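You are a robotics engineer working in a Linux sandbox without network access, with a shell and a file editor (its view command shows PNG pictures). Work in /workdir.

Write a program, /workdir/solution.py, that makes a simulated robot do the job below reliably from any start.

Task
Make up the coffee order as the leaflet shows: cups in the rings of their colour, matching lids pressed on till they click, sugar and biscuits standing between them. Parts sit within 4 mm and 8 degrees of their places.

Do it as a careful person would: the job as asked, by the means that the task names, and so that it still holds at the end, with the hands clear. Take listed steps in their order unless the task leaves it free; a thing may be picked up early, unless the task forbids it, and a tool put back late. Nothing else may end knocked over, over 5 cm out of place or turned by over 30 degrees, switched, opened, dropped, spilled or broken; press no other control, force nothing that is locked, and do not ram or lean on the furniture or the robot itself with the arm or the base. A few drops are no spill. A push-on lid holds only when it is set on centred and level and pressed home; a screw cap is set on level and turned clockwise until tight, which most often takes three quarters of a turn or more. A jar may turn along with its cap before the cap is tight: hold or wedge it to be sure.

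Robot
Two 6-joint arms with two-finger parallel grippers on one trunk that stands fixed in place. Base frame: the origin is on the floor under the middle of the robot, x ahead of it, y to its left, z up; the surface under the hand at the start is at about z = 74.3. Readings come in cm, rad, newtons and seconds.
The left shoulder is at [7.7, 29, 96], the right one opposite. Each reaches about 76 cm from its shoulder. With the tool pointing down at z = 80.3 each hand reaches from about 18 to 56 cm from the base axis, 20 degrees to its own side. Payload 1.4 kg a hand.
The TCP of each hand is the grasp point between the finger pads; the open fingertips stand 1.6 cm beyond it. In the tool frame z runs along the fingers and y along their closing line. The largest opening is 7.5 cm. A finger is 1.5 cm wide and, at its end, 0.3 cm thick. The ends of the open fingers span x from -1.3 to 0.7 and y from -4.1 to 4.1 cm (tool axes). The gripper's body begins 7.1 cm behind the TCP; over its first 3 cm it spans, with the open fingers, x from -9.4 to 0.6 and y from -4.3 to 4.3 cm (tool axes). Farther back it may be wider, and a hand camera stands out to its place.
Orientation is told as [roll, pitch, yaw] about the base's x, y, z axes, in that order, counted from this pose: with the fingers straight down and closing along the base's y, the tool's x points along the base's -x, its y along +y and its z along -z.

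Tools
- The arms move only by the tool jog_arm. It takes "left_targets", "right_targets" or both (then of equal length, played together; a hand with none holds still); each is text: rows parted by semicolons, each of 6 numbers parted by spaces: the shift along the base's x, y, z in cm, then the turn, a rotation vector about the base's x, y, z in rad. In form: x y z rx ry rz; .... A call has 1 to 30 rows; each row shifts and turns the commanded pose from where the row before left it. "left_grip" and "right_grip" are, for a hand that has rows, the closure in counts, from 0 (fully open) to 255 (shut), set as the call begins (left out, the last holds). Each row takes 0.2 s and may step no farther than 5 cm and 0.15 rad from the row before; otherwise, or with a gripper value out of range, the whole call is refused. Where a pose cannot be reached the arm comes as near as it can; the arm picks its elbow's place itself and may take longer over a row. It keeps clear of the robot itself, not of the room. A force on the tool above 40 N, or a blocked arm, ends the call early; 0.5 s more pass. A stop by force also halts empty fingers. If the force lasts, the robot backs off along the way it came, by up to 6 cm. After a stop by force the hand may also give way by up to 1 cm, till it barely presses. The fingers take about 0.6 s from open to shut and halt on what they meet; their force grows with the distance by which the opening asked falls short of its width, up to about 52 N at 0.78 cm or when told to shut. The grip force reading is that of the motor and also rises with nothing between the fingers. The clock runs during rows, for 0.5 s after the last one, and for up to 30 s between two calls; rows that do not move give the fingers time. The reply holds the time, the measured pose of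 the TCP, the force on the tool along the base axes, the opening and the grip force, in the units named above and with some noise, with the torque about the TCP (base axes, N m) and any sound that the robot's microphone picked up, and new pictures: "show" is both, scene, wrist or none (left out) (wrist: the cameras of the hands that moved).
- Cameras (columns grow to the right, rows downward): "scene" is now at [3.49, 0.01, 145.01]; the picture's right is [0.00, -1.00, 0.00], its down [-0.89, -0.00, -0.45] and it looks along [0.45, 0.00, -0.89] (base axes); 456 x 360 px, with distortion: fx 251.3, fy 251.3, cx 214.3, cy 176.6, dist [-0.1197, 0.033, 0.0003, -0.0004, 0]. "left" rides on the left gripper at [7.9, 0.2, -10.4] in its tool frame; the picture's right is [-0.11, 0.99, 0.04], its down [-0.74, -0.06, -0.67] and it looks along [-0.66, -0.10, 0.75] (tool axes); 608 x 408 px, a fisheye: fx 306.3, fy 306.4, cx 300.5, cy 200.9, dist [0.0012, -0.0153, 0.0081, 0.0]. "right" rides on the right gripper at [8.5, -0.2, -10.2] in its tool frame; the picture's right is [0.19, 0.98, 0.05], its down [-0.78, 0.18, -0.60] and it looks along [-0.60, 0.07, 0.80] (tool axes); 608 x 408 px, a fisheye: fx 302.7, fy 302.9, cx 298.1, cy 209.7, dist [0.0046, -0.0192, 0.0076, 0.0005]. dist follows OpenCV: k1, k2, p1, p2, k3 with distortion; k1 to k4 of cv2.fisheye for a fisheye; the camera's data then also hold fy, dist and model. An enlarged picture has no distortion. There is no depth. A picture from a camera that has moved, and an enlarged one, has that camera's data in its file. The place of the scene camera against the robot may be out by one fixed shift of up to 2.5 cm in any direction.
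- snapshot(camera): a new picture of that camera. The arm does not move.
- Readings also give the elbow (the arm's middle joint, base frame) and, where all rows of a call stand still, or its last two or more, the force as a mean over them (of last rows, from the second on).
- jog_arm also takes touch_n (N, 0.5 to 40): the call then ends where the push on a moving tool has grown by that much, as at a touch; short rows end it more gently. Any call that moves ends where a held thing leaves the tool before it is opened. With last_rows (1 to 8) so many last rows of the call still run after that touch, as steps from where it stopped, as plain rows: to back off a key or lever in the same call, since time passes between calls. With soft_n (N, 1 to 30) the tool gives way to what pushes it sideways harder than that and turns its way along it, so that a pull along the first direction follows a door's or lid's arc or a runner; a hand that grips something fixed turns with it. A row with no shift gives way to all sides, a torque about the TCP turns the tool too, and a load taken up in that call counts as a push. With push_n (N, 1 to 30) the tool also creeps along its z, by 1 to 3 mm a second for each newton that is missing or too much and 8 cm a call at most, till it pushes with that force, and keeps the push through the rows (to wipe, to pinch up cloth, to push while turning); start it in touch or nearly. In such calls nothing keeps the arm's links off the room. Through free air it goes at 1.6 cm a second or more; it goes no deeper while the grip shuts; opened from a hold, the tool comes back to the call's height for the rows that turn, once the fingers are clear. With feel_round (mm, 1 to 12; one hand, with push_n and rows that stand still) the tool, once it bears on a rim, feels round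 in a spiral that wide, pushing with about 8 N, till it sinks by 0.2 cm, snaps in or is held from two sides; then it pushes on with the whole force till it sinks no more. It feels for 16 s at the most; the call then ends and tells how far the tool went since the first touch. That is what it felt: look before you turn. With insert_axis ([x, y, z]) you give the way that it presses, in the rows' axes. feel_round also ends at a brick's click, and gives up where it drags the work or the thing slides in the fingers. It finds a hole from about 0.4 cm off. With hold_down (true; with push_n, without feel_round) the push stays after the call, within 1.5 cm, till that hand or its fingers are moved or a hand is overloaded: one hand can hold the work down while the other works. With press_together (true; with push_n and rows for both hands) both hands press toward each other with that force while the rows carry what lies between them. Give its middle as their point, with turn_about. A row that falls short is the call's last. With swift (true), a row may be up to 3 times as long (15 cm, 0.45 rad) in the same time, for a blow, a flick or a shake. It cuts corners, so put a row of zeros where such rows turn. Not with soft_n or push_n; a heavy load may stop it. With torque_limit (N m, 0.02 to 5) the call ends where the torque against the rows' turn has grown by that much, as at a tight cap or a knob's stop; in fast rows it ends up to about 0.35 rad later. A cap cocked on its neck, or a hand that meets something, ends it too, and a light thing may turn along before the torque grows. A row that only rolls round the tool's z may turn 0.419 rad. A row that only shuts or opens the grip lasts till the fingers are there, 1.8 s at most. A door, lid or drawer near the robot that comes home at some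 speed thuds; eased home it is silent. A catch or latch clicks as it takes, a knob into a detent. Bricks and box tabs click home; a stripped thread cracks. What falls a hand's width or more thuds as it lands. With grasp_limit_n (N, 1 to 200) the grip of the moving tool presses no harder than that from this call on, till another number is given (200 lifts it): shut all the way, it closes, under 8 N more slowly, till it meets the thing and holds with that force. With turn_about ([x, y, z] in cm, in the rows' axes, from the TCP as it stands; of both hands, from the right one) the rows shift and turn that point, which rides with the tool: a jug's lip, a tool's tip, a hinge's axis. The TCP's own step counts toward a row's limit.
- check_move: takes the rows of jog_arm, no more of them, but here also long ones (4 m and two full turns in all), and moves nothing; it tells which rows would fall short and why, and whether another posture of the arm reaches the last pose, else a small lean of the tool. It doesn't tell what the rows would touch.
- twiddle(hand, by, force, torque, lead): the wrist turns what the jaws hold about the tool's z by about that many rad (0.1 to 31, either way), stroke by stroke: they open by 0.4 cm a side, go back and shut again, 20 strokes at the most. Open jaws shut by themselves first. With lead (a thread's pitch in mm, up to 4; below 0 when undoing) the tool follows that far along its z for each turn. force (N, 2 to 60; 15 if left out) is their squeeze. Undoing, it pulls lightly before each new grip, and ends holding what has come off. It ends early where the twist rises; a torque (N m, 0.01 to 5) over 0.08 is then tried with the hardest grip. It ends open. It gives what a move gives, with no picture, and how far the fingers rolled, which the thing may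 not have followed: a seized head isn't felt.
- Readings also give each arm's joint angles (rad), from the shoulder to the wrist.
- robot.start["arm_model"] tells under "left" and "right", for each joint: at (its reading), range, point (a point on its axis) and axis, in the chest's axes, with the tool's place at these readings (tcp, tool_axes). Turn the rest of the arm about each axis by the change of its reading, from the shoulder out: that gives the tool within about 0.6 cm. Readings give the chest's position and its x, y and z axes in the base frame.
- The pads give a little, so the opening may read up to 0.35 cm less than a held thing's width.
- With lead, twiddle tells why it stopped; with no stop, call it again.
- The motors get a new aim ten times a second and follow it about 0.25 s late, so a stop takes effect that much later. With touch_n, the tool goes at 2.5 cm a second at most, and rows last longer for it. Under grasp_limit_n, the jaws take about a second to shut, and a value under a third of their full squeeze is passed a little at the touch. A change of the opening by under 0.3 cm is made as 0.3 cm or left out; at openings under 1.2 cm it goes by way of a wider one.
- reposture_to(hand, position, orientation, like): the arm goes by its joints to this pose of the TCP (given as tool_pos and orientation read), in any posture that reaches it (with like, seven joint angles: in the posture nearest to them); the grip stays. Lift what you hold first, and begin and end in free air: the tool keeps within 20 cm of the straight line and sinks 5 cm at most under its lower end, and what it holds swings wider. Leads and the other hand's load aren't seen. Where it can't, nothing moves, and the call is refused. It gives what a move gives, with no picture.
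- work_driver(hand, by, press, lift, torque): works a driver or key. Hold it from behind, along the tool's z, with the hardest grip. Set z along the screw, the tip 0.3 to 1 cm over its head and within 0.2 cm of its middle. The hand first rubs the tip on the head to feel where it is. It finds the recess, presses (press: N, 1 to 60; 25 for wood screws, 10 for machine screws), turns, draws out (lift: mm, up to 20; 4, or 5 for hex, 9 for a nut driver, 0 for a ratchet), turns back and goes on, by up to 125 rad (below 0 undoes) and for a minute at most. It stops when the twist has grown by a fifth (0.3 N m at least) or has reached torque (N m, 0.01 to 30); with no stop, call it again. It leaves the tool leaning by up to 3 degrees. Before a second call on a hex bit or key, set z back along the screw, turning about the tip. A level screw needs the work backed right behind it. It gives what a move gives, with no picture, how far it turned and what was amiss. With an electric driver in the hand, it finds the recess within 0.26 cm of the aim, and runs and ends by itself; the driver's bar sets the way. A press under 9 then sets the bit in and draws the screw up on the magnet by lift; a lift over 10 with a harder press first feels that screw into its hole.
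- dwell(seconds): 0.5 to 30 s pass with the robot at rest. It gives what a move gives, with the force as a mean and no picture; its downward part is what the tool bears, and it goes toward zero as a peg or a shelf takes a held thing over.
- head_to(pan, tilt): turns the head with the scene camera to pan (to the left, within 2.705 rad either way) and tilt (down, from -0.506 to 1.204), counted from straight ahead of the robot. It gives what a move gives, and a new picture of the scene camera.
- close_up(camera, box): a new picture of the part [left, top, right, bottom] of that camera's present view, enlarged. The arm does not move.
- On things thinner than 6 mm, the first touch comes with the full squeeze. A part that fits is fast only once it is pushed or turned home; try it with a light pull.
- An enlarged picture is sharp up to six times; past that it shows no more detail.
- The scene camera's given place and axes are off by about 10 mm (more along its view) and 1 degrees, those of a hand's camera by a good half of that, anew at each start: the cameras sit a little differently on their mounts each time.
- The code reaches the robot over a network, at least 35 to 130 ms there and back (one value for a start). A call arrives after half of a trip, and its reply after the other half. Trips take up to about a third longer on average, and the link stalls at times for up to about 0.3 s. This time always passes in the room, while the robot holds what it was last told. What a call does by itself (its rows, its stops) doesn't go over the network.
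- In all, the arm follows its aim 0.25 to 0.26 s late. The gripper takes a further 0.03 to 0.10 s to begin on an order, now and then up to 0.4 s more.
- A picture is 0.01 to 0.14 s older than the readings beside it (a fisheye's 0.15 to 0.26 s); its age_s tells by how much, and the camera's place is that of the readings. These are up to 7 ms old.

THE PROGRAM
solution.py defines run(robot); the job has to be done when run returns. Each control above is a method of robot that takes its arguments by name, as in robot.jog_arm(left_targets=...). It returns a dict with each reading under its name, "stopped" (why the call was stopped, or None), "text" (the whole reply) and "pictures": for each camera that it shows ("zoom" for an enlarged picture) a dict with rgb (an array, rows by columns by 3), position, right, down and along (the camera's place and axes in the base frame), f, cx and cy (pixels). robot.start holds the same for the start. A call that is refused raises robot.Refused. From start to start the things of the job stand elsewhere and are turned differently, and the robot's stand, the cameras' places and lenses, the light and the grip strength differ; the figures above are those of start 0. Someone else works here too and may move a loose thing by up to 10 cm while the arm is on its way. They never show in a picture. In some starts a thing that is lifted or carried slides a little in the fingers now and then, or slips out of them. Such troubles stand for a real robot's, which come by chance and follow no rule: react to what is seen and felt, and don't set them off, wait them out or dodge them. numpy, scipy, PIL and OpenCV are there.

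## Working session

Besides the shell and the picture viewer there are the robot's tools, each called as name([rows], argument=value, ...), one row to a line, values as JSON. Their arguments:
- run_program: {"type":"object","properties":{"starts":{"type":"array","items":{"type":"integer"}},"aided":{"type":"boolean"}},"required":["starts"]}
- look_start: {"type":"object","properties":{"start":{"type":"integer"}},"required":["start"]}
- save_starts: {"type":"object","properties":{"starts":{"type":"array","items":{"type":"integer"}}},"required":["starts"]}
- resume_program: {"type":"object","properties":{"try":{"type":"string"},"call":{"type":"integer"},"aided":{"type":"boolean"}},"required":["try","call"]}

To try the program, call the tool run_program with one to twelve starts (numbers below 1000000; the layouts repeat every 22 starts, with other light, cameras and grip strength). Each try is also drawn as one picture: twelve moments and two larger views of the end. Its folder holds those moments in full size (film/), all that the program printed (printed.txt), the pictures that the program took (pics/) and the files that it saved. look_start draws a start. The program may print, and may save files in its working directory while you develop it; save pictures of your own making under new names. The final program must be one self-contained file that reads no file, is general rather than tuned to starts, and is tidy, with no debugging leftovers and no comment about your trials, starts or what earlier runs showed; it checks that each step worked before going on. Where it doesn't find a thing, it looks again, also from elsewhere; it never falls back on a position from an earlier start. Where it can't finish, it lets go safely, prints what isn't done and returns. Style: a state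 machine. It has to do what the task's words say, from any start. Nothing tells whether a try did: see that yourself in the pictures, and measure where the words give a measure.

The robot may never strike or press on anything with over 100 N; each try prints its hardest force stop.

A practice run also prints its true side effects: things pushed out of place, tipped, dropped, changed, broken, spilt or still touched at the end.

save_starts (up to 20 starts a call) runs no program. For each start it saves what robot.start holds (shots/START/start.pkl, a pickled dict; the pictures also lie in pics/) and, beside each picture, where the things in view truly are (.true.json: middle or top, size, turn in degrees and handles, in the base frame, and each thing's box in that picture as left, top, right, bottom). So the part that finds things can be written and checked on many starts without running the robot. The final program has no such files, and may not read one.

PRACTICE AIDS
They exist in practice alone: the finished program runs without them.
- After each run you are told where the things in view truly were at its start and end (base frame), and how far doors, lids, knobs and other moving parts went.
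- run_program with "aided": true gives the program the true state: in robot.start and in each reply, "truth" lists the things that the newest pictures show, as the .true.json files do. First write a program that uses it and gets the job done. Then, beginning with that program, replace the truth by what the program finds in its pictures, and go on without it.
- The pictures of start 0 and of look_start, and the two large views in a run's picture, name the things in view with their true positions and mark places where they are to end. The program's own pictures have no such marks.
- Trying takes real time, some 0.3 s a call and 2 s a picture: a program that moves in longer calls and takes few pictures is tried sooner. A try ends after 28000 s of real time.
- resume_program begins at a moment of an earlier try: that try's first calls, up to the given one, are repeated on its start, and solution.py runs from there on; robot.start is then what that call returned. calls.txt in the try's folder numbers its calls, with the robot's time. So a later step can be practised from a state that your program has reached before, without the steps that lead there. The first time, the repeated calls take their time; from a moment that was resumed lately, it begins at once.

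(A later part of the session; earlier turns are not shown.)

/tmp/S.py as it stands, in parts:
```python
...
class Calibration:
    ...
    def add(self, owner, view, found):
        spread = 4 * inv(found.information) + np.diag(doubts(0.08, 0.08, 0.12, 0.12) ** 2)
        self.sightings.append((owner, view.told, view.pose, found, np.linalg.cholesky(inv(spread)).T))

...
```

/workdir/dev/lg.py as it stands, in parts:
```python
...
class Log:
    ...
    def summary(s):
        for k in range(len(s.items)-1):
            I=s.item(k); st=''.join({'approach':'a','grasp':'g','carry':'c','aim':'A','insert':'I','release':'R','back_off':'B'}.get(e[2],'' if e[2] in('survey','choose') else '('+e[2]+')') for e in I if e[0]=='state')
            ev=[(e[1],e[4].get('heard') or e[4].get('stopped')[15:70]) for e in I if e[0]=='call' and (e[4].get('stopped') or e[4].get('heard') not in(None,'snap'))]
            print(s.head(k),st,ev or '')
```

```bash
cd /workdir && cat parts/5_job.py; cat dev/tail.py
```

```text
# ---------------------------------------------------------------- the job

TABLE_GUESS = 74.0
CARRIER_BOX = lattice((-15, 15), (-15, 15), (0, 8))
# Where a hand looks at the carrier from: its offset from it, on its own side, lean and swerve.
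LOOKOUTS = [((-14, 12, 23), 10, 0), ((-8, 30, 17), 20, 17), ((6, 30, 17), 25, 0), ((2, 16, 15), 25, 17),
            ((-8, 7, 14), 25, -17), ((-12, -4, 15), 25, 0), ((-6, 5, 21), 5, 17)]
GOOD_MATCH, FAIR_MATCH = 0.7, 0.45
MOST_SETBACKS = 6
LID_FORCE = 34


class State(Enum):
    CALIBRATE = auto()
    SURVEY = auto()
    CHOOSE = auto()
    APPROACH = auto()
    GRASP = auto()
    CARRY = auto()
    AIM = auto()
    INSERT = auto()
    RELEASE = auto()
    BACK_OFF = auto()
    FINISH = auto()
    DONE = auto()


class Job:
    """The state machine: each state has a method of its name, which gives the next state."""

    def __init__(self, robot):
        self.link = Link(robot)
        self.head = Head(self.link)
        self.arms = [Arm(self.link, name) for name in ("left", "right")]
        self.seats = seats_of_the_order()
        self.setbacks = Counter()
        self.carrier = None
        self.loose = []
        self.plan = None
        self.held = None
        self.pecks = 0

    def run(self):
        state = State.CALIBRATE
        while state is not State.DONE:
            state = getattr(self, state.name.lower())()

    # what is where

    @property
    def table(self):
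        return self.carrier.position[2]

    def seated(self, carrier):
        return [seat.part.moved(carrier.pose) for seat in self.seats if seat.part]

    def things(self):
        return [self.carrier] + self.seated(self.carrier) + self.loose

    def planner(self):
        return Planner(self.arms, self.carrier, self.things())

    def missing(self, name):
        wanted = 2 if name == "caddy" else sum(seat.name == name and not seat.part for seat in self.seats)
        return wanted - sum(thing.name == name for thing in self.loose)

    def gather(self, views, name, spots, turns):
        """Add the clearest things of this name at the spots to the loose ones, as many as are missing."""
        sample = Thing(name, np.eye(4), self.carrier.scale)
        found = []
        for view in views if self.missing(name) else []:
            for score, thing in scan(view, sample, spots, turns, self.things(), self.missing(name) + 3):
                if score > 0.25 and (thing.kind not in ("cup", "lid")
                                         or (foot_shade(view, thing, self.things()) < (0.3 if thing.kind == "cup" else 0.6)) == ("black" in name)):
                    found.append((score, thing))
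        for _, thing in sorted(found, key=lambda entry: -entry[0]):
            alike = [other for other in self.loose if other.kind == thing.kind]
            if self.missing(name) and all(norm(other.position - thing.position) > 5 for other in alike):
                self.loose.append(thing)

    def free_spots(self):
        spots = lattice(np.arange(18, 70, 0.5), np.arange(-56, 56, 0.5), (self.table,))
        for thing in self.things():
            near = norm(spots - thing.position, axis=1) < 18
            near[near] = thing.distance(spots[near] + 0.3 * UP) < 1.5
            spots = spots[~near]
        return spots

    def refind_carrier(self):
        doubt = doubts(1, 0, 0, 5)
        view = self.head.look(self.carrier.position + CARRIER_BOX)
        found = fit(view, self.carrier, doubt, self.seated(self.carrier), window=0.9)
        if found.match < GOOD_MATCH:
            view = self.head.look(self.carrier.position + 1.7 * CARRIER_BOX)
            moved = seek(view, self.carrier, 12, doubt, self.seated(self.carrier), angles=np.arange(-48, 49, 4) * DEG)
            found = max(found, fit(view, moved, doubt, self.seated(moved), window=0.9), key=lambda thing: thing.match)
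        if found.match > FAIR_MATCH:
            self.carrier = found
        return found.match > FAIR_MATCH

    def screens(self):
        return self.plan.arm.parts() + [thing for thing in self.things() if thing is not self.plan.part]

    def close_view(self, thing, margin):
        round_it = thing.corners()[::4, None] + margin * lattice((-1, 1), (-1, 1), (-1, 0.5))
        return self.plan.arm.look(round_it.reshape(-1, 3))

    def still_holding(self):
        """See how the part sits in the fingers now; tells whether it is still there."""
        arm, handling = self.plan.arm, HANDLING[self.held.kind]
        if not handling.shut_to and arm.width() < 0.85 * handling.width * self.held.scale:
            return False
        tool = arm.pose()
        part, yaw = self.held.moved(tool), 2 * (self.held.kind == "biscuit")
        view = self.close_view(part, 1.5)
        found = fit(view, part, doubts(0.3, 0.08, 0.5 if part.kind == "stick" else 3, yaw), self.screens())
        if found.match < GOOD_MATCH:
            slid = seek(view, part, 2.8, doubts(0.5, 0.5, 6, yaw), self.screens(), axes=tool[:3, [2, 0, 1]],
                        angles=np.arange(-24, 25, 6) * DEG)
            found = slid if slid.match > found.match + 0.1 else found
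        if found.match > FAIR_MATCH:
            self.held = found.moved(inv(tool))
        return found.match > FAIR_MATCH or not handling.shut_to

    def tool_goal(self):
        """The tool's pose that stands the held part upright at its goal."""
        goal = self.plan.goal
        twist = yaw_of(self.plan.release @ self.held.pose) - yaw_of(goal)
        if self.held.kind == "biscuit":
            twist -= wrapped(twist, np.pi)
        return goal @ upright((0, 0, 0), twist) @ inv(self.held.pose)

    def depth(self):
        return HANDLING[self.held.kind].depth * self.held.scale if self.plan.seat else 0.0

    def park(self):
        for arm in self.arms:
            rest = frame(tool_axes(0.5 * arm.side, 0), (20, 48 * arm.side, 100))
            if norm(gap(rest, arm.pose())) > 5:
                arm.move(rest, width=OPENING)

    # the states

    def calibrate(self):
        """Learn the errors of the arms and the cameras from many looks at the carrier."""
        self.park()
        self.head.turn_to(0.0, 1.0)
        guess = Thing("carrier", upright((42, 0, TABLE_GUESS)))
        found = find_carrier(self.head.lens, guess, 24, np.arange(0, 360, 6) * DEG)
        view = self.head.look(found.position + CARRIER_BOX)
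        found = fit(view, found, doubts(2, 2, 4, 4))
        eye = view.pose[:3, 3]
        scale = (eye[2] - TABLE_GUESS) / (eye[2] - found.position[2])
        calibration = Calibration(
            Thing("carrier", upright(eye + scale * (found.position - eye), yaw_of(found.pose)), scale))
        calibration.add(self.head, view, found)
        for arm in self.arms:
            for offset, lean, swerve in LOOKOUTS:
                middle = calibration.carrier.position
                place = middle + np.multiply(offset, (1, arm.side, 1))
                outward = bearing(place - arm.shoulder)
                heading = bearing(middle - place) + arm.side * swerve * DEG
                heading = np.clip(heading, outward - 1.2, outward + 1.2)
                poses = [frame(tool_axes(heading, more * DEG), place) for more in range(lean, 50, 3)]
                arm.move(max(poses, key=lambda pose: min(arm.slack(pose), 1.0)), rest=3)
                if arm.fingertips_match < 0.85:
                    arm.find_fingertips()
                view = arm.look()
                found = find_carrier(view, calibration.carrier, 7, np.array([-5, 0, 5]) * DEG, arm.parts())
                if found.match > 0.55:
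                    calibration.add(arm, view, found)
                    calibration.solve()
            self.park()
        self.carrier = calibration.carrier
        return State.SURVEY

    def survey(self):
        """With the arms out of the way, find the carrier and all that stands round it."""
        self.park()
        self.refind_carrier()
        views = [self.head.look(lattice((18, 72), (-4 * side, 51 * side), (self.table, self.table + 5)))
                 for side in (1, -1)]
        self.loose = []
        self.gather(views, "caddy", self.free_spots()[::3], [turn(yaw * DEG * UP) for yaw in range(0, 180, 10)])
        for name in ("black cup", "black lid", "white cup", "white lid"):
            self.gather(views, name, self.free_spots(), [np.eye(3)])
        caddies = [thing for thing in self.loose if thing.kind == "caddy"]
        for name in ("biscuit", "sugar stick") if caddies else ():
            pockets = [caddy.world((end * POCKET_AT, 0, CADDY_FLOOR) + 0.3 * lattice(range(-2, 3), range(-2, 3), (0,)))
                       for caddy in caddies for end in (1, -1)]
            self.gather(views, name, np.vstack(pockets), [caddy.pose[:3, :3] for caddy in caddies])
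        for thing in self.loose:
            if thing.kind == "biscuit":
                thing.pose[:3, :3] = min(caddies, key=lambda caddy: caddy.distance(thing.position)).pose[:3, :3]
        return State.CHOOSE

    def choose(self):
        """Pick the next move: the leaflet's steps in turn, and in each the hardest move first."""
        for kind in HANDLING:
            plans = []
            for name in dict.fromkeys(seat.name for seat in self.seats if seat.kind == kind):
                seats = [seat for seat in self.seats if seat.name == name and seat.is_ready()]
                parts = [thing for thing in self.loose if thing.name == name]
                if seats and parts and self.setbacks[name] < MOST_SETBACKS:
                    plans.append(self.planner().first_move(parts, seats))
            plans = [plan for plan in plans if plan.merit > 0]
            if plans:
                self.plan = min(plans, key=lambda plan: plan.merit)
                return State.APPROACH
        return State.FINISH

    def approach(self):
        """Hold the open fingers just over the part and see exactly where it stands."""
        plan, arm, part = self.plan, self.plan.arm, self.plan.part
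        tips = part.world(HANDLING[part.kind].height * UP)
        over = (part.corners()[:, 2].max() + 1.2 - tips[2]) * UP
        if not arm.move(shifted(self.planner().raised(plan.grasp, tips), 1.5 * UP), width=opening_for(part)):
            return State.BACK_OFF
        for _ in range(3):
            if not arm.move(shifted(plan.grasp, over), pace=2, rest=3):
                break
            guess = replace(part, pose=shifted(part.pose, (plan.part.position - part.position) * UP))
            doubt = doubts(1, 0.06, 0, 10 * (part.kind == "biscuit"))
            found = seek(self.close_view(guess, 1.5), guess, 1.5, doubt, self.screens())
            if found.match < FAIR_MATCH:
                break
            shift = norm(found.position - part.position)
            part, plan.grasp = found, found.pose @ inv(part.pose) @ plan.grasp
            if shift < 0.4:
                self.held = part.moved(inv(plan.grasp))
                return State.GRASP
        return State.BACK_OFF

    def grasp(self):
        """Go down round the part, shut the fingers on it and lift it."""
        plan, arm, handling = self.plan, self.plan.arm, HANDLING[self.held.kind]
        if arm.lower(plan.grasp, stride=0.8, give=0.8) > 0.4:
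            return State.BACK_OFF
        arm.settle(plan.grasp, np.zeros(3), 0.2)
        self.held = self.held.moved(inv(arm.pose()) @ plan.grasp)
        self.held.pose[1, 3] = 0
        if self.held.kind == "stick":
            self.held.name = "pinched stick"
        arm.grip(handling.shut_to * self.held.scale, grasp_limit_n=handling.squeeze)
        if not handling.shut_to and abs(arm.width() - handling.width * self.held.scale) > 0.45:
            return State.BACK_OFF
        arm.move(self.planner().raised(plan.grasp, plan.part.position), pace=1.5, rest=3)
        return State.CARRY if self.still_holding() else State.BACK_OFF

    def carry(self):
        """Take the part over everything else to above its goal."""
        arm, planner = self.plan.arm, self.planner()
        start = planner.raised(arm.pose(), put(arm.pose(), self.held.position))
        if start[2, 3] > arm.pose()[2, 3] + 0.7:
            arm.settle(start, np.zeros(3), 1.0)
        sag = gap(arm.command, arm.told_pose())[2] * UP
        arrived = arm.move(shifted(planner.raised(self.tool_goal(), self.plan.goal[:3, 3]), 0.5 * sag), pace=2.5, rest=3)
        self.pecks = 0
        return State.AIM

    def aim(self):
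        """See the part and its seat from the hand, and bring the one just over the other."""
        plan, arm = self.plan, self.plan.arm
        carrier = self.carrier
        for _ in range(4):
            if not self.still_holding():
                return State.BACK_OFF
            if plan.seat:
                screens = arm.parts() + [self.held.moved(arm.pose())] + self.seated(carrier)
                carrier = fit(arm.look(), carrier, doubts(0.4, 0.3, 0.7, 0.7), screens, window=0.7)
                plan.goal = plan.seat.pose(carrier)
            hover = shifted(self.tool_goal(), (self.depth() + 0.5) * UP)
            if norm(gap(hover, arm.pose())[:3]) < 1.0:
                arm.settle(hover, self.held.position, 0.07)
                return State.INSERT
            arm.lower(shifted(hover, 0.3 * UP), stride=2.0, give=1.2)
            arm.step(np.zeros(6))
        return State.INSERT

    def insert(self):
        """Lower the part into its seat; a lid is pressed till it snaps. If it catches, aim anew."""
        plan, arm = self.plan, self.plan.arm
        goal = self.tool_goal()
        left = arm.lower(goal, stride=0.4, give=0.7)
        if plan.seat and self.held.kind == "lid":
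            home = left < self.depth() + 0.3 and arm.press(LID_FORCE)
        else:
            home = left < 0.5
        self.pecks += 1
        if home or self.pecks >= 8:
            return State.RELEASE
        arm.relax()
        arm.step(np.r_[0, 0, 1.2, 0, 0, 0], pace=1.0, rest=3)
        return State.AIM

    def release(self):
        """Let go, draw the hand up and see whether the part sits in its seat."""
        plan, arm = self.plan, self.plan.arm
        arm.relax()
        tool = arm.pose()
        arm.grip(opening_for(plan.part))
        part, self.held = replace(self.held.moved(tool), name=plan.part.name), None
        arm.step(np.r_[0, 0, 6, 0, 0, 0], pace=1.5, rest=3)
        if plan.seat:
            screens = arm.parts() + self.seated(self.carrier)
            carrier = fit(arm.look(), self.carrier, doubts(0.4, 0.3, 0.7, 0.7), screens + [part], window=0.9)
            goal = plan.seat.pose(carrier)
            part.pose = goal @ upright((0, 0, 0), yaw_of(part.pose) - yaw_of(goal))
            doubt = doubts(0.2, 0.05, 2, 3 * (part.kind == "biscuit"))
            part = fit(self.close_view(part, 1.0), part, doubt, screens + [carrier], window=0.6)
            plan.seat.part = part.moved(inv(carrier.pose))
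        arm.move(shifted(tool, (self.table + 14 - tool[2, 3]) * UP))
        return State.SURVEY

    def back_off(self):
        """Something went wrong: open the fingers, draw the hand up and begin this part again."""
        arm = self.plan.arm
        self.setbacks[self.plan.part.name] += 1
        self.held = None
        arm.relax()
        arm.grip(opening_for(self.plan.part))
        arm.move(shifted(arm.pose(), max(0, self.table + 14 - arm.pose()[2, 3]) * UP), pace=2)
        return State.SURVEY

    def finish(self):
        self.park()
        undone = [seat.name for seat in self.seats if not seat.part]
        print("Not done: " + ", ".join(undone) if undone else "The order is made up.")
        return State.DONE


def run(robot):
    Job(robot).run()


# ================= DEBUG TAIL
import pickle, time, traceback, copy, os
_LOG = []
_T0 = time.time()
_OUT = []
def _note(*a):
    _OUT.append(" ".join(str(x) for x in a))
class _Robot:
    def __init__(s, r):
        s.r = r; s.start = r.start; s.Refused = r.Refused; s.n = 0; s.truth = r.start.get("truth")
    def __getattr__(s, name):
        def f(**k):
            r = getattr(s.r, name)(**k); s.n += 1
            s.truth = r.get("truth", s.truth)
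            _LOG.append(("call", s.n, name, k, {a: b for a, b in r.items() if a != "pictures"}))
            return r
        return f
def _plain(t):
    return dict(name=t.name, pose=t.pose.copy(), scale=t.scale, match=t.match, seen=t.seen)
_depth = [0]; _VIEWS = {}
def _wrap(name):
    g = globals(); f = g[name]
    import inspect; sig = inspect.signature(f)
    def w(*a, **k):
        _depth[0] += 1
        try: r = f(*a, **k)
        finally: _depth[0] -= 1
        if not _depth[0]:
            b = sig.bind(*a, **k).arguments; v = a[0]
            res = [(c, _plain(t)) for c, t in r] if isinstance(r, list) else _plain(r)
            _LOG.append((name, v.n, v.pose.copy(), _plain(a[1]), [_plain(t) for t in b.get("screens", ())], res, b.get("doubt")))
        return r
    g[name] = w
for _n in ("fit", "seek", "scan", "find_carrier"): _wrap(_n)
_vi = View.__init__
def _view_init(s, p):
    _vi(s, p); s.n = len(_VIEWS); _VIEWS[s.n] = (_R[0].n, p)
View.__init__ = _view_init
_R = [None]
def _state(name):
    f = getattr(Job, name)
    def w(s):
        p = s.plan
        _LOG.append(("state", _R[0].n, name, p and dict(merit=p.merit, arm=p.arm.name, part=_plain(p.part), grasp=p.grasp, release=p.release, seat=p.seat and p.seat.at),
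                     s.carrier and _plain(s.carrier), [(a.errors.copy(), a.mount.copy(), a.told_mount.copy(), a.fingertips_match) for a in s.arms], [_plain(t) for t in s.loose]))
        if _STOP(s, name): return State.DONE
        return f(s)
    setattr(Job, name, w)
for _s in State:
    if _s is not State.DONE: _state(_s.name.lower())
def _STOP(s, name): return False
def run(robot):
    _R[0] = _Robot(robot)
    try: Job(_R[0]).run()
    except Exception: traceback.print_exc(limit=-4, file=__import__("sys").stdout)
    finally:
        pickle.dump((_LOG, _VIEWS, robot.start), open("log.pkl", "wb"))
        print("calls", _R[0].n, "views", len(_VIEWS), "real %.0f cpu %.0f" % (time.time() - _T0, time.process_time()))
```

```bash
cd /workdir/dev && ls && cat ed.py lg.py hc.py x1.py x2.py
```

```text
__pycache__
cam.py
cs.py
dbg.py
ed.py
exp.py
fit.py
hc.py
kin.py
lg.py
st.py
t1.py
t10.py
t11.py
t12.py
t13.py
t14.py
t15.py
t16.py
t17.py
t2.py
t20.py
t21.py
t22.py
t23.py
t24.py
t25.py
t26.py
t27.py
t28.py
t29.py
t3.py
t30.py
t31.py
t32.py
t33.py
t4.py
t5.py
t6.py
t7.py
t8.py
t9.py
tail.py
x1.py
x2.py
def sub(f,a,b,n=1):
    f='/workdir/parts/'+[x for x in __import__('os').listdir('/workdir/parts') if x.startswith(str(f))][0]
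    s=open(f).read(); assert s.count(a)>=1,('missing',a); assert n==0 or s.count(a)==n,('count',s.count(a),a); open(f,'w').write(s.replace(a,b))
def span(f,a,b,new):
    f='/workdir/parts/'+[x for x in __import__('os').listdir('/workdir/parts') if x.startswith(str(f))][0]
    s=open(f).read(); i=s.index(a); j=s.index(b,i+1) if b else len(s); open(f,'w').write(s[:i]+new+s[j:])
from dbg import *
import re
NM={'black piccolo cup':'black cup','white piccolo cup':'white cup','black piccolo lid':'black lid','white piccolo lid':'white lid','wrapped biscuit':'biscuit','sugar stick':'sugar stick','sugar caddy':'caddy','cup carrier':'carrier'}
def TH(d): return S.Thing(**d)
def f1(a,n=1): return '['+' '.join('%.*f'%(n,x) for x in a)+']'
class Log:
    def __init__(s,run):
        d=glob.glob('/workdir/runs/%03d_start%s'%tuple(int(x) for x in run.split(':')))[0]; s.dir=d
        s.L,s.V,s.start=pickle.load(open(d+'/log.pkl','rb'))
        s.items=[]
        for i,e in enumerate(s.L):
            if e[0]=='state' and e[2]=='approach': s.items.append(i)
        s.items.append(len(s.L))
    def view(s,e):
        v=S.View(s.V[e[1]][1]); v.pose=e[2]; return v
    def arm(s,e):
        class F: pass
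        R=F(); R.start=s.start; a=S.Arm(S.Link(R),e[3]['arm']); a.errors,a.mount,a.told_mount,_=e[5][a.name=='right']; return a
    def item(s,k): return s.L[s.items[k]:s.items[k+1]] if k>=0 else s.L[:s.items[0]]
    def pic(s,e,crop=1.3,size=330):
        v=s.view(e); res=[TH(t) for c,t in e[5]] if isinstance(e[5],list) else [TH(e[5])]
        return draw(v,res,[TH(t) for t in e[4]],crop=crop if len(res)==1 and res[0].name!='carrier' else None,size=size,txt='v%d %s %.2f'%(e[1],res[0].name,res[0].match) if res else '')
    def pics(s,ids,cols=4,**k): mont([s.pic(e,**k) for e in s.L if e[0] in('fit','seek','find_carrier') and e[1] in ids],'/workdir/v/a.png',cols)
    def head(s,k):
        e=s.item(k)[0]; p=e[3]; g,r=p['grasp'],p['release']
        hd=lambda t:np.degrees(S.bearing(t[:3,1])-np.pi/2)
        return '#%d call %d %s %s merit %.1f lean %.0f at %s hd %.0f -> %s hd %.0f'%(k,e[1],p['part']['name'],p['arm'],p['merit'],np.degrees(np.arccos(-g[2,2])),f1(g[:2,3]),hd(g),f1(r[:2,3]),hd(r))
    def show(s,k,states=None,calls=True):
        I=s.item(k); a=s.arm(I[0]); h=a.name; print(s.head(k)); on=True; nm=I[0][3]['part']['name']; z0=I[0][4]['pose'][2,3]
        for e in I:
            if e[0]=='state':
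                on=states is None and e[2] not in('survey','choose') or states is not None and e[2] in states
                if on: print('--',e[2])
            elif e[0]=='call' and h+'_tool_pos' in e[4]:
                r=e[4]; a.link.readings=r; k_=e[3]
                if not(on and calls): continue
                rows=np.array([[float(x) for x in q.split()] for q in k_.get(h+'_targets','0 0 0 0 0 0').split(';')]); P=a.pose()[:3,3]
                T=[t for t in r.get('truth',[]) if NM.get(t['name'])==nm]; t=min(T,key=lambda t:S.norm(P[:2]-t['centre'][:2])) if T else None
                ex={x:y for x,y in r.items() if not re.match('left_|right_|chest|head |t$|text|truth|.* joints allow|stops so|stopped in',x) and y is not None}
                print(e[1],f1(rows.sum(0)[:3],2),{x.replace(h+'_',''):y for x,y in k_.items() if 'targets' not in x} or '','->',f1(P-[0,0,z0],2),'F',f1(r[h+'_ft_force'],0),'w%.2f g%.0f'%(r[h+'_gripper_width'],r[h+'_grip_force']),'T'+f1(t['centre'])+str(t.get('tilt','')) if t else '',ex or '')
            elif e[0] in('fit','seek','find_carrier') and on:
                f=TH(e[5]); g=S.gap(f.pose,e[3]['pose'])
                print('     v%d %s m%.2f n%d d%s r%s at %s'%(e[1],f.name,f.match,f.seen,f1(g[:3],2),f1(np.degrees(g[3:])),f1(f.position-[0,0,z0],2)))
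    def summary(s):
        for k in range(len(s.items)-1):
            I=s.item(k); st=''.join({'approach':'a','grasp':'g','carry':'c','aim':'A','insert':'I','release':'R','back_off':'B'}.get(e[2],'' if e[2] in('survey','choose') else '('+e[2]+')') for e in I if e[0]=='state')
            ev=[(e[1],e[4].get('heard') or e[4].get('stopped')[15:70]) for e in I if e[0]=='call' and (e[4].get('stopped') or e[4].get('heard') not in(None,'snap'))]
            print(s.head(k),st,ev or '')
from lg import *
import os
def cases(runs):
    """all fits of parts: (run,item,state,kind,picture,view pose,prior from grasp,screens,result)"""
    out=[]
    for r in runs:
        f='/tmp/hc_%s.pkl'%r.replace(':','_')
        if not os.path.exists(f):
            g=Log(r); C=[]
            for k in range(len(g.items)-1):
                st=None; first=None; seen=set(); pecked=False
                for e in g.item(k):
                    if e[0]=='state': st=e[2]; pecked|=st=='insert'
                    if e[0] in('fit','seek') and e[3]['name']!='carrier' and st!='survey' and e[1] not in seen:
                        seen.add(e[1]); p=dict(e[3])
                        if st in('grasp','aim'):
                            if first is None: first=S.inv(e[2])@p['pose']
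                            p['pose']=e[2]@first
                        C.append(dict(run=r,item=k,state=st,pecked=pecked,pic=g.V[e[1]][1],n=e[1],pose=e[2],prior=p,screens=e[4],result=e[5]))
            pickle.dump(C,open(f,'wb'))
        out+=pickle.load(open(f,'rb'))
    return out
def load(c):
    v=S.View(c['pic']); v.pose=c['pose']; fix=lambda t:TH({**t,'name':t['name'].replace('pinched','sugar')})
    return v,fix(c['prior']),[fix(t) for t in c['screens']]
R9=['9:%d'%s for s in (0,1,2,3,5,7,8,9)]

import re
_m = re.search(r"start(\d+)", os.getcwd())
_K = int(_m.group(1)) if _m else None
print("cwd", os.getcwd())
for _k in ("cup", "lid", "biscuit"): pass
def _choose(self):
    seats = [s for s in self.seats if s.kind == "stick" and not s.part]
    parts = [t for t in self.loose if t.kind == "stick"]
    if not seats or not parts or self.setbacks["sugar stick"] > 2: return State.FINISH
    self.plan = self.planner().first_move(parts, seats)
    return State.APPROACH
Job.choose = _choose
_VAR = [(1.05, 200), (0.95, 200), (0.85, 200), (0, 1), (0, 2), (0, 3)]
_cnt = [0]
_grip = Arm.grip
def _g(self, width, **o):
    if "grasp_limit_n" in o:
        k = _K if _K is not None else int(self.link.robot.start["left_tool_pos"][0] * 100)
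        w, lim = _VAR[(k + 3 * _cnt[0]) % 6]; _cnt[0] += 1
        _grip(self, w * width / 0.6, grasp_limit_n=lim)
        a = self.width(), self.reading("grip_force")
        self.play(np.zeros((10, 6)))
        print("grip", w, lim, "s %.2f" % (width / 0.6), a, self.width(), self.reading("grip_force"))
    else: _grip(self, width, **o)
Arm.grip = _g

def _choose(self):
    arm = self.arms[1]
    seat = max((s for s in self.seats if s.kind == "stick"), key=lambda s: s.pose(self.carrier)[0, 3])
    foot = seat.pose(self.carrier)[:3, 3] + 5 * UP
    goal = tool_on(Thing("sugar stick", np.eye(4)), foot, bearing(foot - arm.shoulder), 28 * DEG)
    point = put(inv(goal), foot)
    arm.move(shifted(goal, 5 * UP), width=1.0); arm.move(goal, pace=2, rest=3)
    R = goal[:3, 1]; ax = np.array([np.cross(R, UP), R, UP]).T
    data = []
    def go(tag, d, rest=2):
        arm.step(np.r_[ax @ np.array(d, float), 0, 0, 0], pace=1.5, rest=rest)
        p1 = put(arm.pose(), point); f = arm.reading("ft_force")
        v = arm.look()
        c = fit(v, self.carrier, doubts(0.5, 0.5, 1, 1), arm.parts(), window=0.7)
        tool = self.carrier.pose @ inv(c.pose) @ v.pose @ inv(arm.camera_in_tool())
        data.append((tag, d, (p1 - foot) @ ax, (put(v.pose @ inv(arm.camera_in_tool()), point) - foot) @ ax, (put(tool, point) - foot) @ ax, np.array(f) @ ax))
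    for _ in range(4): go("zero", (0, 0, 0))
    for _ in range(9): go("down", (0, 0, -0.3))
    for _ in range(4): go("up", (0, 0, 2.7)); go("stroke", (0, 0, -1.5)); go("stroke2", (0, 0, -1.2))
    for k in (1, 0):
        for s in (1, -1):
            for _ in range(8): go("lat", 0.1 * s * np.eye(3)[k])
    for _ in range(3): go("zero", (0, 0, 0))
    pickle.dump(data, open("data.pkl", "wb"))
    return State.DONE
Job.choose = _choose
```

View /workdir/start0/pics/000_scene.png

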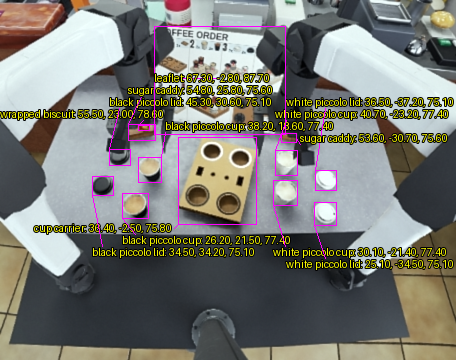

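```bash
cd /workdir/dev && export OMP_NUM_THREADS=1 && cat dbg.py t17.py t20.py t23.py && python3 - <<'E'
from lg import *
g=Log('9:2')
seen=set()
for e in g.L:
    if e[0]=='call' and e[2] not in seen:
        seen.add(e[2]); print(e[2],list(e[4].keys()))
g.summary()
E
```

```text
import sys,glob,types,pickle,cv2,numpy as np
sys.path[:0]=['/workdir']
from mont import mont
np.set_printoptions(precision=2,suppress=True,linewidth=200)
def source(): return ''.join(open(f).read() for f in sorted(glob.glob('/workdir/parts/*.py')))
def module():
    m=types.ModuleType('S'); sys.modules['S']=m; open('/tmp/S.py','w').write(source()); exec(compile(source(),'/tmp/S.py','exec'),m.__dict__); return m
S=module()
def draw(view,things,screens=(),crop=None,size=400,txt=''):
    I=np.clip(view.rgb,0,255).astype(np.uint8)[...,::-1]; A=[S.outline(view,t,screens)[1] for t in things]
    lo=np.zeros(2); w,h=view.size
    if crop and len(np.vstack(A)):
        B=np.vstack([view.project(t.corners()) for t in things]); w=h=(B.max(0)-B.min(0)).max()*crop; lo=(B.min(0)+B.max(0))/2-w/2
    k=size/w; I=cv2.warpAffine(I,np.array([[k,0,-k*lo[0]],[0,k,-k*lo[1]]]),(size,int(h*k)),flags=cv2.INTER_CUBIC)
    for px,col in zip(A,[(0,255,0),(255,0,255),(255,255,0),(0,0,255)]*9):
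        for u in (px-lo)*k: cv2.circle(I,(int(u[0]*8),int(u[1]*8)),9,col,-1,cv2.LINE_AA,3)
    cv2.putText(I,txt,(3,14),0,.45,(0,255,255),1,cv2.LINE_AA)
    return I
def tool(r,h):
    a,b,c=r[h+'_orientation']; return S.frame(S.tool_axes(c,-b,a),r[h+'_tool_pos'])
def tune(name,make,x0,cases,doubt,steps,rounds=4,win=.2):
    """coordinate search of shape parameters; cases: [view,thing,screens]"""
    def cost(x,keep=False):
        make(x); c=0
        for k in cases:
            v,t,sc=k
            f=S.fit(v,t,doubt,sc,window=win)
            if keep: k.append(f) if False else None; res.append(f)
            P,px,n,ti=S.outline(v,f,sc); o,real=S.nearest_edges(v,px,n,ti,.15*v.pixels_per_cm(f.position)); o=o/v.pixels_per_cm(f.position)
            c+=np.mean(np.log1p((np.where(real,o,.15)/.015)**2))
        return c/len(cases)
    x=np.array(x0,float); st=np.array(steps,float)*np.ones(len(x)); best=cost(x)
    for r in range(rounds):
        for i in range(len(x)):
            for sg in (1,-1):
                moved=False
                while True:
                    y=x.copy(); y[i]+=sg*st[i]; c=cost(y)
                    if c<best-1e-4: best,x,moved=c,y,True
                    else: break
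                if moved: break
        print(r,'%.3f'%best,np.round(x,3).tolist()); st*=.6
    res=[]; cost(x,True); return x,res
from t9 import *
class Fake: pass
sc=S.scan
for s,(V,car,T) in D.items():
    R=Fake(); R.start=pickle.load(open(f'/workdir/shots/{s}/start.pkl','rb')); TT=true_things(T,car); O={}
    def scan(view,th,*a):
        F=sc(view,th,*a)
        for c,f in F:
            if c<.15: continue
            ok=min([S.norm(t.position-f.position) for t in TT if t.name==f.name],default=0)<.8
            O.setdefault(th.name,[]).append((c,('*' if ok else '')+'%.2f'%c+('(%.1f)'%S.foot_shade(view,f,a[2]) if f.kind in('cup','lid') else '')))
        return F
    S.scan=scan
    j=S.Job(R); j.carrier=car; j.park=lambda:0; it=iter(V['scene']); j.head.look=lambda p:next(it); j.survey()
    print(s,' | '.join(k[0]+k.split()[-1][0]+' '+' '.join(x for c,x in sorted(v)[::-1][:4 if k[0] in 'w' else 3]) for k,v in O.items()))
from lg import *
ims=[]
for r,k in (('9:8',4),('9:7',2)):
    g=Log(r)
    for e in g.item(k):
        if e[0]=='scan' and e[3]['name']=='black cup':
            v=g.view(e); sc=[TH(t) for t in e[4]]
            print(r,e[1],[(round(c,2),f1(t['pose'][:2,3]),round(t['match'],2),round(float(S.foot_shade(v,TH(t),sc)),2)) for c,t in e[5]])
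            ims.append(g.pic(e,size=750))
mont(ims[::2],'/workdir/v/a.png',2)
from lg import *
import sys
MID={'cup':3.07,'lid':0.8,'biscuit':3.65,'stick':3.7}
rows={k:[] for k in MID}
for r in sys.argv[1:]:
  g=Log(r)
  for k in range(len(g.items)-1):
    I=g.item(k); a=g.arm(I[0]); h=a.name; nm=I[0][3]['part']['name']; kind=nm.split()[-1]
    A=B=car=None; st=None
    for e in I:
        if e[0]=='state':
            st=e[2]
            if st=='insert':
                rd=a.link.readings; T=a.pose(); pa,pb=A.moved(T),B.moved(T)
                t=min([t for t in rd['truth'] if NM.get(t['name'])==nm],key=lambda t:S.norm(pa.position-t['centre'])); c=[t for t in rd['truth'] if 'carrier' in t['name']][0]
                td=np.array(t['centre'])-c['centre']; hd=S.bearing(T[:3,1])-np.pi/2; R=S.turn([0,0,hd])
                def err(p):
                    l=car.local(p.world([0,0,MID[kind]]))*car.scale-[0,0,1.5*car.scale]
                    return (S.turn([0,0,S.yaw_of(car.pose)+S.wrapped(np.radians(c['yaw'])-S.yaw_of(car.pose),np.pi)])@l-td)@R
                rows[kind].append((r,k,err(pa),err(pb),t.get('tilt',0),np.degrees(S.tilt_of(pa.pose)),B.match)); break
        elif e[0] in('fit','seek'):
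            f=TH(e[5])
            if f.name=='carrier': car=f
            elif st=='approach': pre=f
            elif e[0]=='fit' or f.match>B.match+.1: B=f.moved(S.inv(a.pose()))
        elif e[0]=='call' and h+'_tool_pos' in e[4]:
            if 'grasp_limit_n' in e[3]: A=pre.moved(S.inv(a.pose())); A.pose[1,3]=0
            a.link.readings=e[4]
for kind,R in rows.items():
    if not R: continue
    for n,i in (('prior',2),('fit',3)):
        E=np.array([x[i] for x in R]); print(kind,n,len(R),'med',f1(np.median(E,0),2),'mad',f1(1.48*np.median(abs(E-np.median(E,0)),0),2),'max',f1(abs(E-np.median(E,0)).max(0),2))
    print('  true tilt',[x[4] for x in R]); print('  prior tilt',[int(round(x[5])) for x in R])
    E=np.array([x[2] for x in R])
    for x in R:
        if abs(x[2]-np.median(E,0)).max()>.22: print('  ',x[0],x[1],f1(x[2],2),f1(x[3],2),x[4],'%.1f %.2f'%x[5:])
jog_arm ['stopped', 'text', 't', 'left_tool_pos', 'left_orientation', 'left_ft_force', 'left_moment', 'left_gripper_width', 'left_grip_force', 'left_joint angles', 'left_elbow', 'right_tool_pos', 'right_orientation', 'right_ft_force', 'right_moment', 'right_gripper_width', 'right_grip_force', 'right_joint angles', 'right_elbow', "right joints allow a turn about the tool's z of", 'chest position', 'chest axes', 'head pan, tilt', 'truth']
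head_to ['stopped', 'text', 't', 'left_tool_pos', 'left_orientation', 'left_ft_force', 'left_moment', 'left_gripper_width', 'left_grip_force', 'left_joint angles', 'left_elbow', 'right_tool_pos', 'right_orientation', 'right_ft_force', 'right_moment', 'right_gripper_width', 'right_grip_force', 'right_joint angles', 'right_elbow', 'chest position', 'chest axes', 'head pan, tilt', 'truth']
close_up ['stopped', 'text', '3.71 times; it has an f, cx and cy of its own', 'truth']
snapshot ['stopped', 'text', 'taken', 'truth']
#0 call 38 white cup left merit 1.7 lean 25 at [40.1 -13.8] hd -52 -> [36.8 13.2] hd -29 agcAIR 
#1 call 79 white cup right merit 1.1 lean 34 at [48.3 -14.0] hd 21 -> [45.3 12.8] hd 47 agcAIR 
#2 call 121 black cup left merit 2.0 lean 20 at [45.2 25.1] hd -7 -> [36.9 -1.1] hd -45 agcAIR 
#3 call 166 black cup left merit 1.7 lean 20 at [30.2 27.4] hd -43 -> [45.3 -1.1] hd -38 agcAIR 
#4 call 204 white lid right merit 2.0 lean 20 at [40.3 -25.2] hd 8 -> [36.7 12.9] hd 54 aB 
#5 call 214 white lid right merit 2.0 lean 20 at [54.9 -27.6] hd 3 -> [36.7 12.9] hd 54 agcAIR 
#6 call 263 white lid right merit 1.3 lean 30 at [43.3 -20.9] hd 14 -> [45.1 12.8] hd 48 agcAIR 
#7 call 303 black lid left merit 2.0 lean 20 at [50.4 44.3] hd 18 -> [36.8 -0.8] hd -45 agcAIR 
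#8 call 341 black lid left merit 1.9 lean 20 at [32.5 39.2] hd 31 -> [45.2 -1.0] hd -38 agcAIR 
#9 call 379 sugar stick left merit 2.0 lean 20 at [55.4 33.1] hd 4 -> [39.3 6.1] hd -36 agcAIR [(389, '4 (left hand): the held thing left the tool; the comman')]
#10 call 426 sugar stick right merit 1.3 lean 30 at [62.5 -18.9] hd 11 -> [43.0 5.9] hd 20 agcAIR [(437, '1 (right hand): the held thing left the tool; the comma')]
#11 call 470 biscuit left merit 1.7 lean 20 at [57.9 27.9] hd 25 -> [46.8 6.0] hd -0 agcAIAIAIAIR 
#12 call 553 biscuit right merit 1.1 lean 34 at [62.6 -13.4] hd -3 -> [35.3 6.0] hd -0 agcAIAIAIAIAIAIAIAIR(finish) 
```

```bash
cd /workdir/dev && export OMP_NUM_THREADS=1 && python3 - <<'E'
from lg import *
seen=set()
for s in (0,1,2,3,5,7,8,9):
  g=Log('9:%d'%s)
  for e in g.L:
    if e[0]=='call' and e[4].get('stopped'):
        t=re.sub(r'[\d.]+|left|right','',e[4]['stopped'])
        if t not in seen: seen.add(t); print(s,e[1],e[4]['stopped'])
E
cp -r /workdir/parts /workdir/parts_run9; cat /workdir/runs/009_start2/printed.txt | tail -5; ls /workdir/runs/009_start2 /workdir/shots; du -sh /workdir/runs; df -h /workdir | tail -1
```

```text
0 317 stopped in row 4 (left hand): the force on the tool passed its limit at 41 N (the readings are from after the stop); the commanded pose is now the measured one
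0 556 stopped in row 3 (left hand): the held thing left the tool; the commanded pose is now the measured one
The order is made up.
calls 682 views 182 real 1113 cpu 39
/workdir/runs/009_start2:
calls.txt
film
film.png
log.pkl
pics
printed.txt
solution.py

/workdir/shots:
0
1
2
22
23
27
3
30
4
44
45
5
6
7
8
9
3.3G	/workdir/runs
/dev/vda        252G  5.5G   76G   7% /
```

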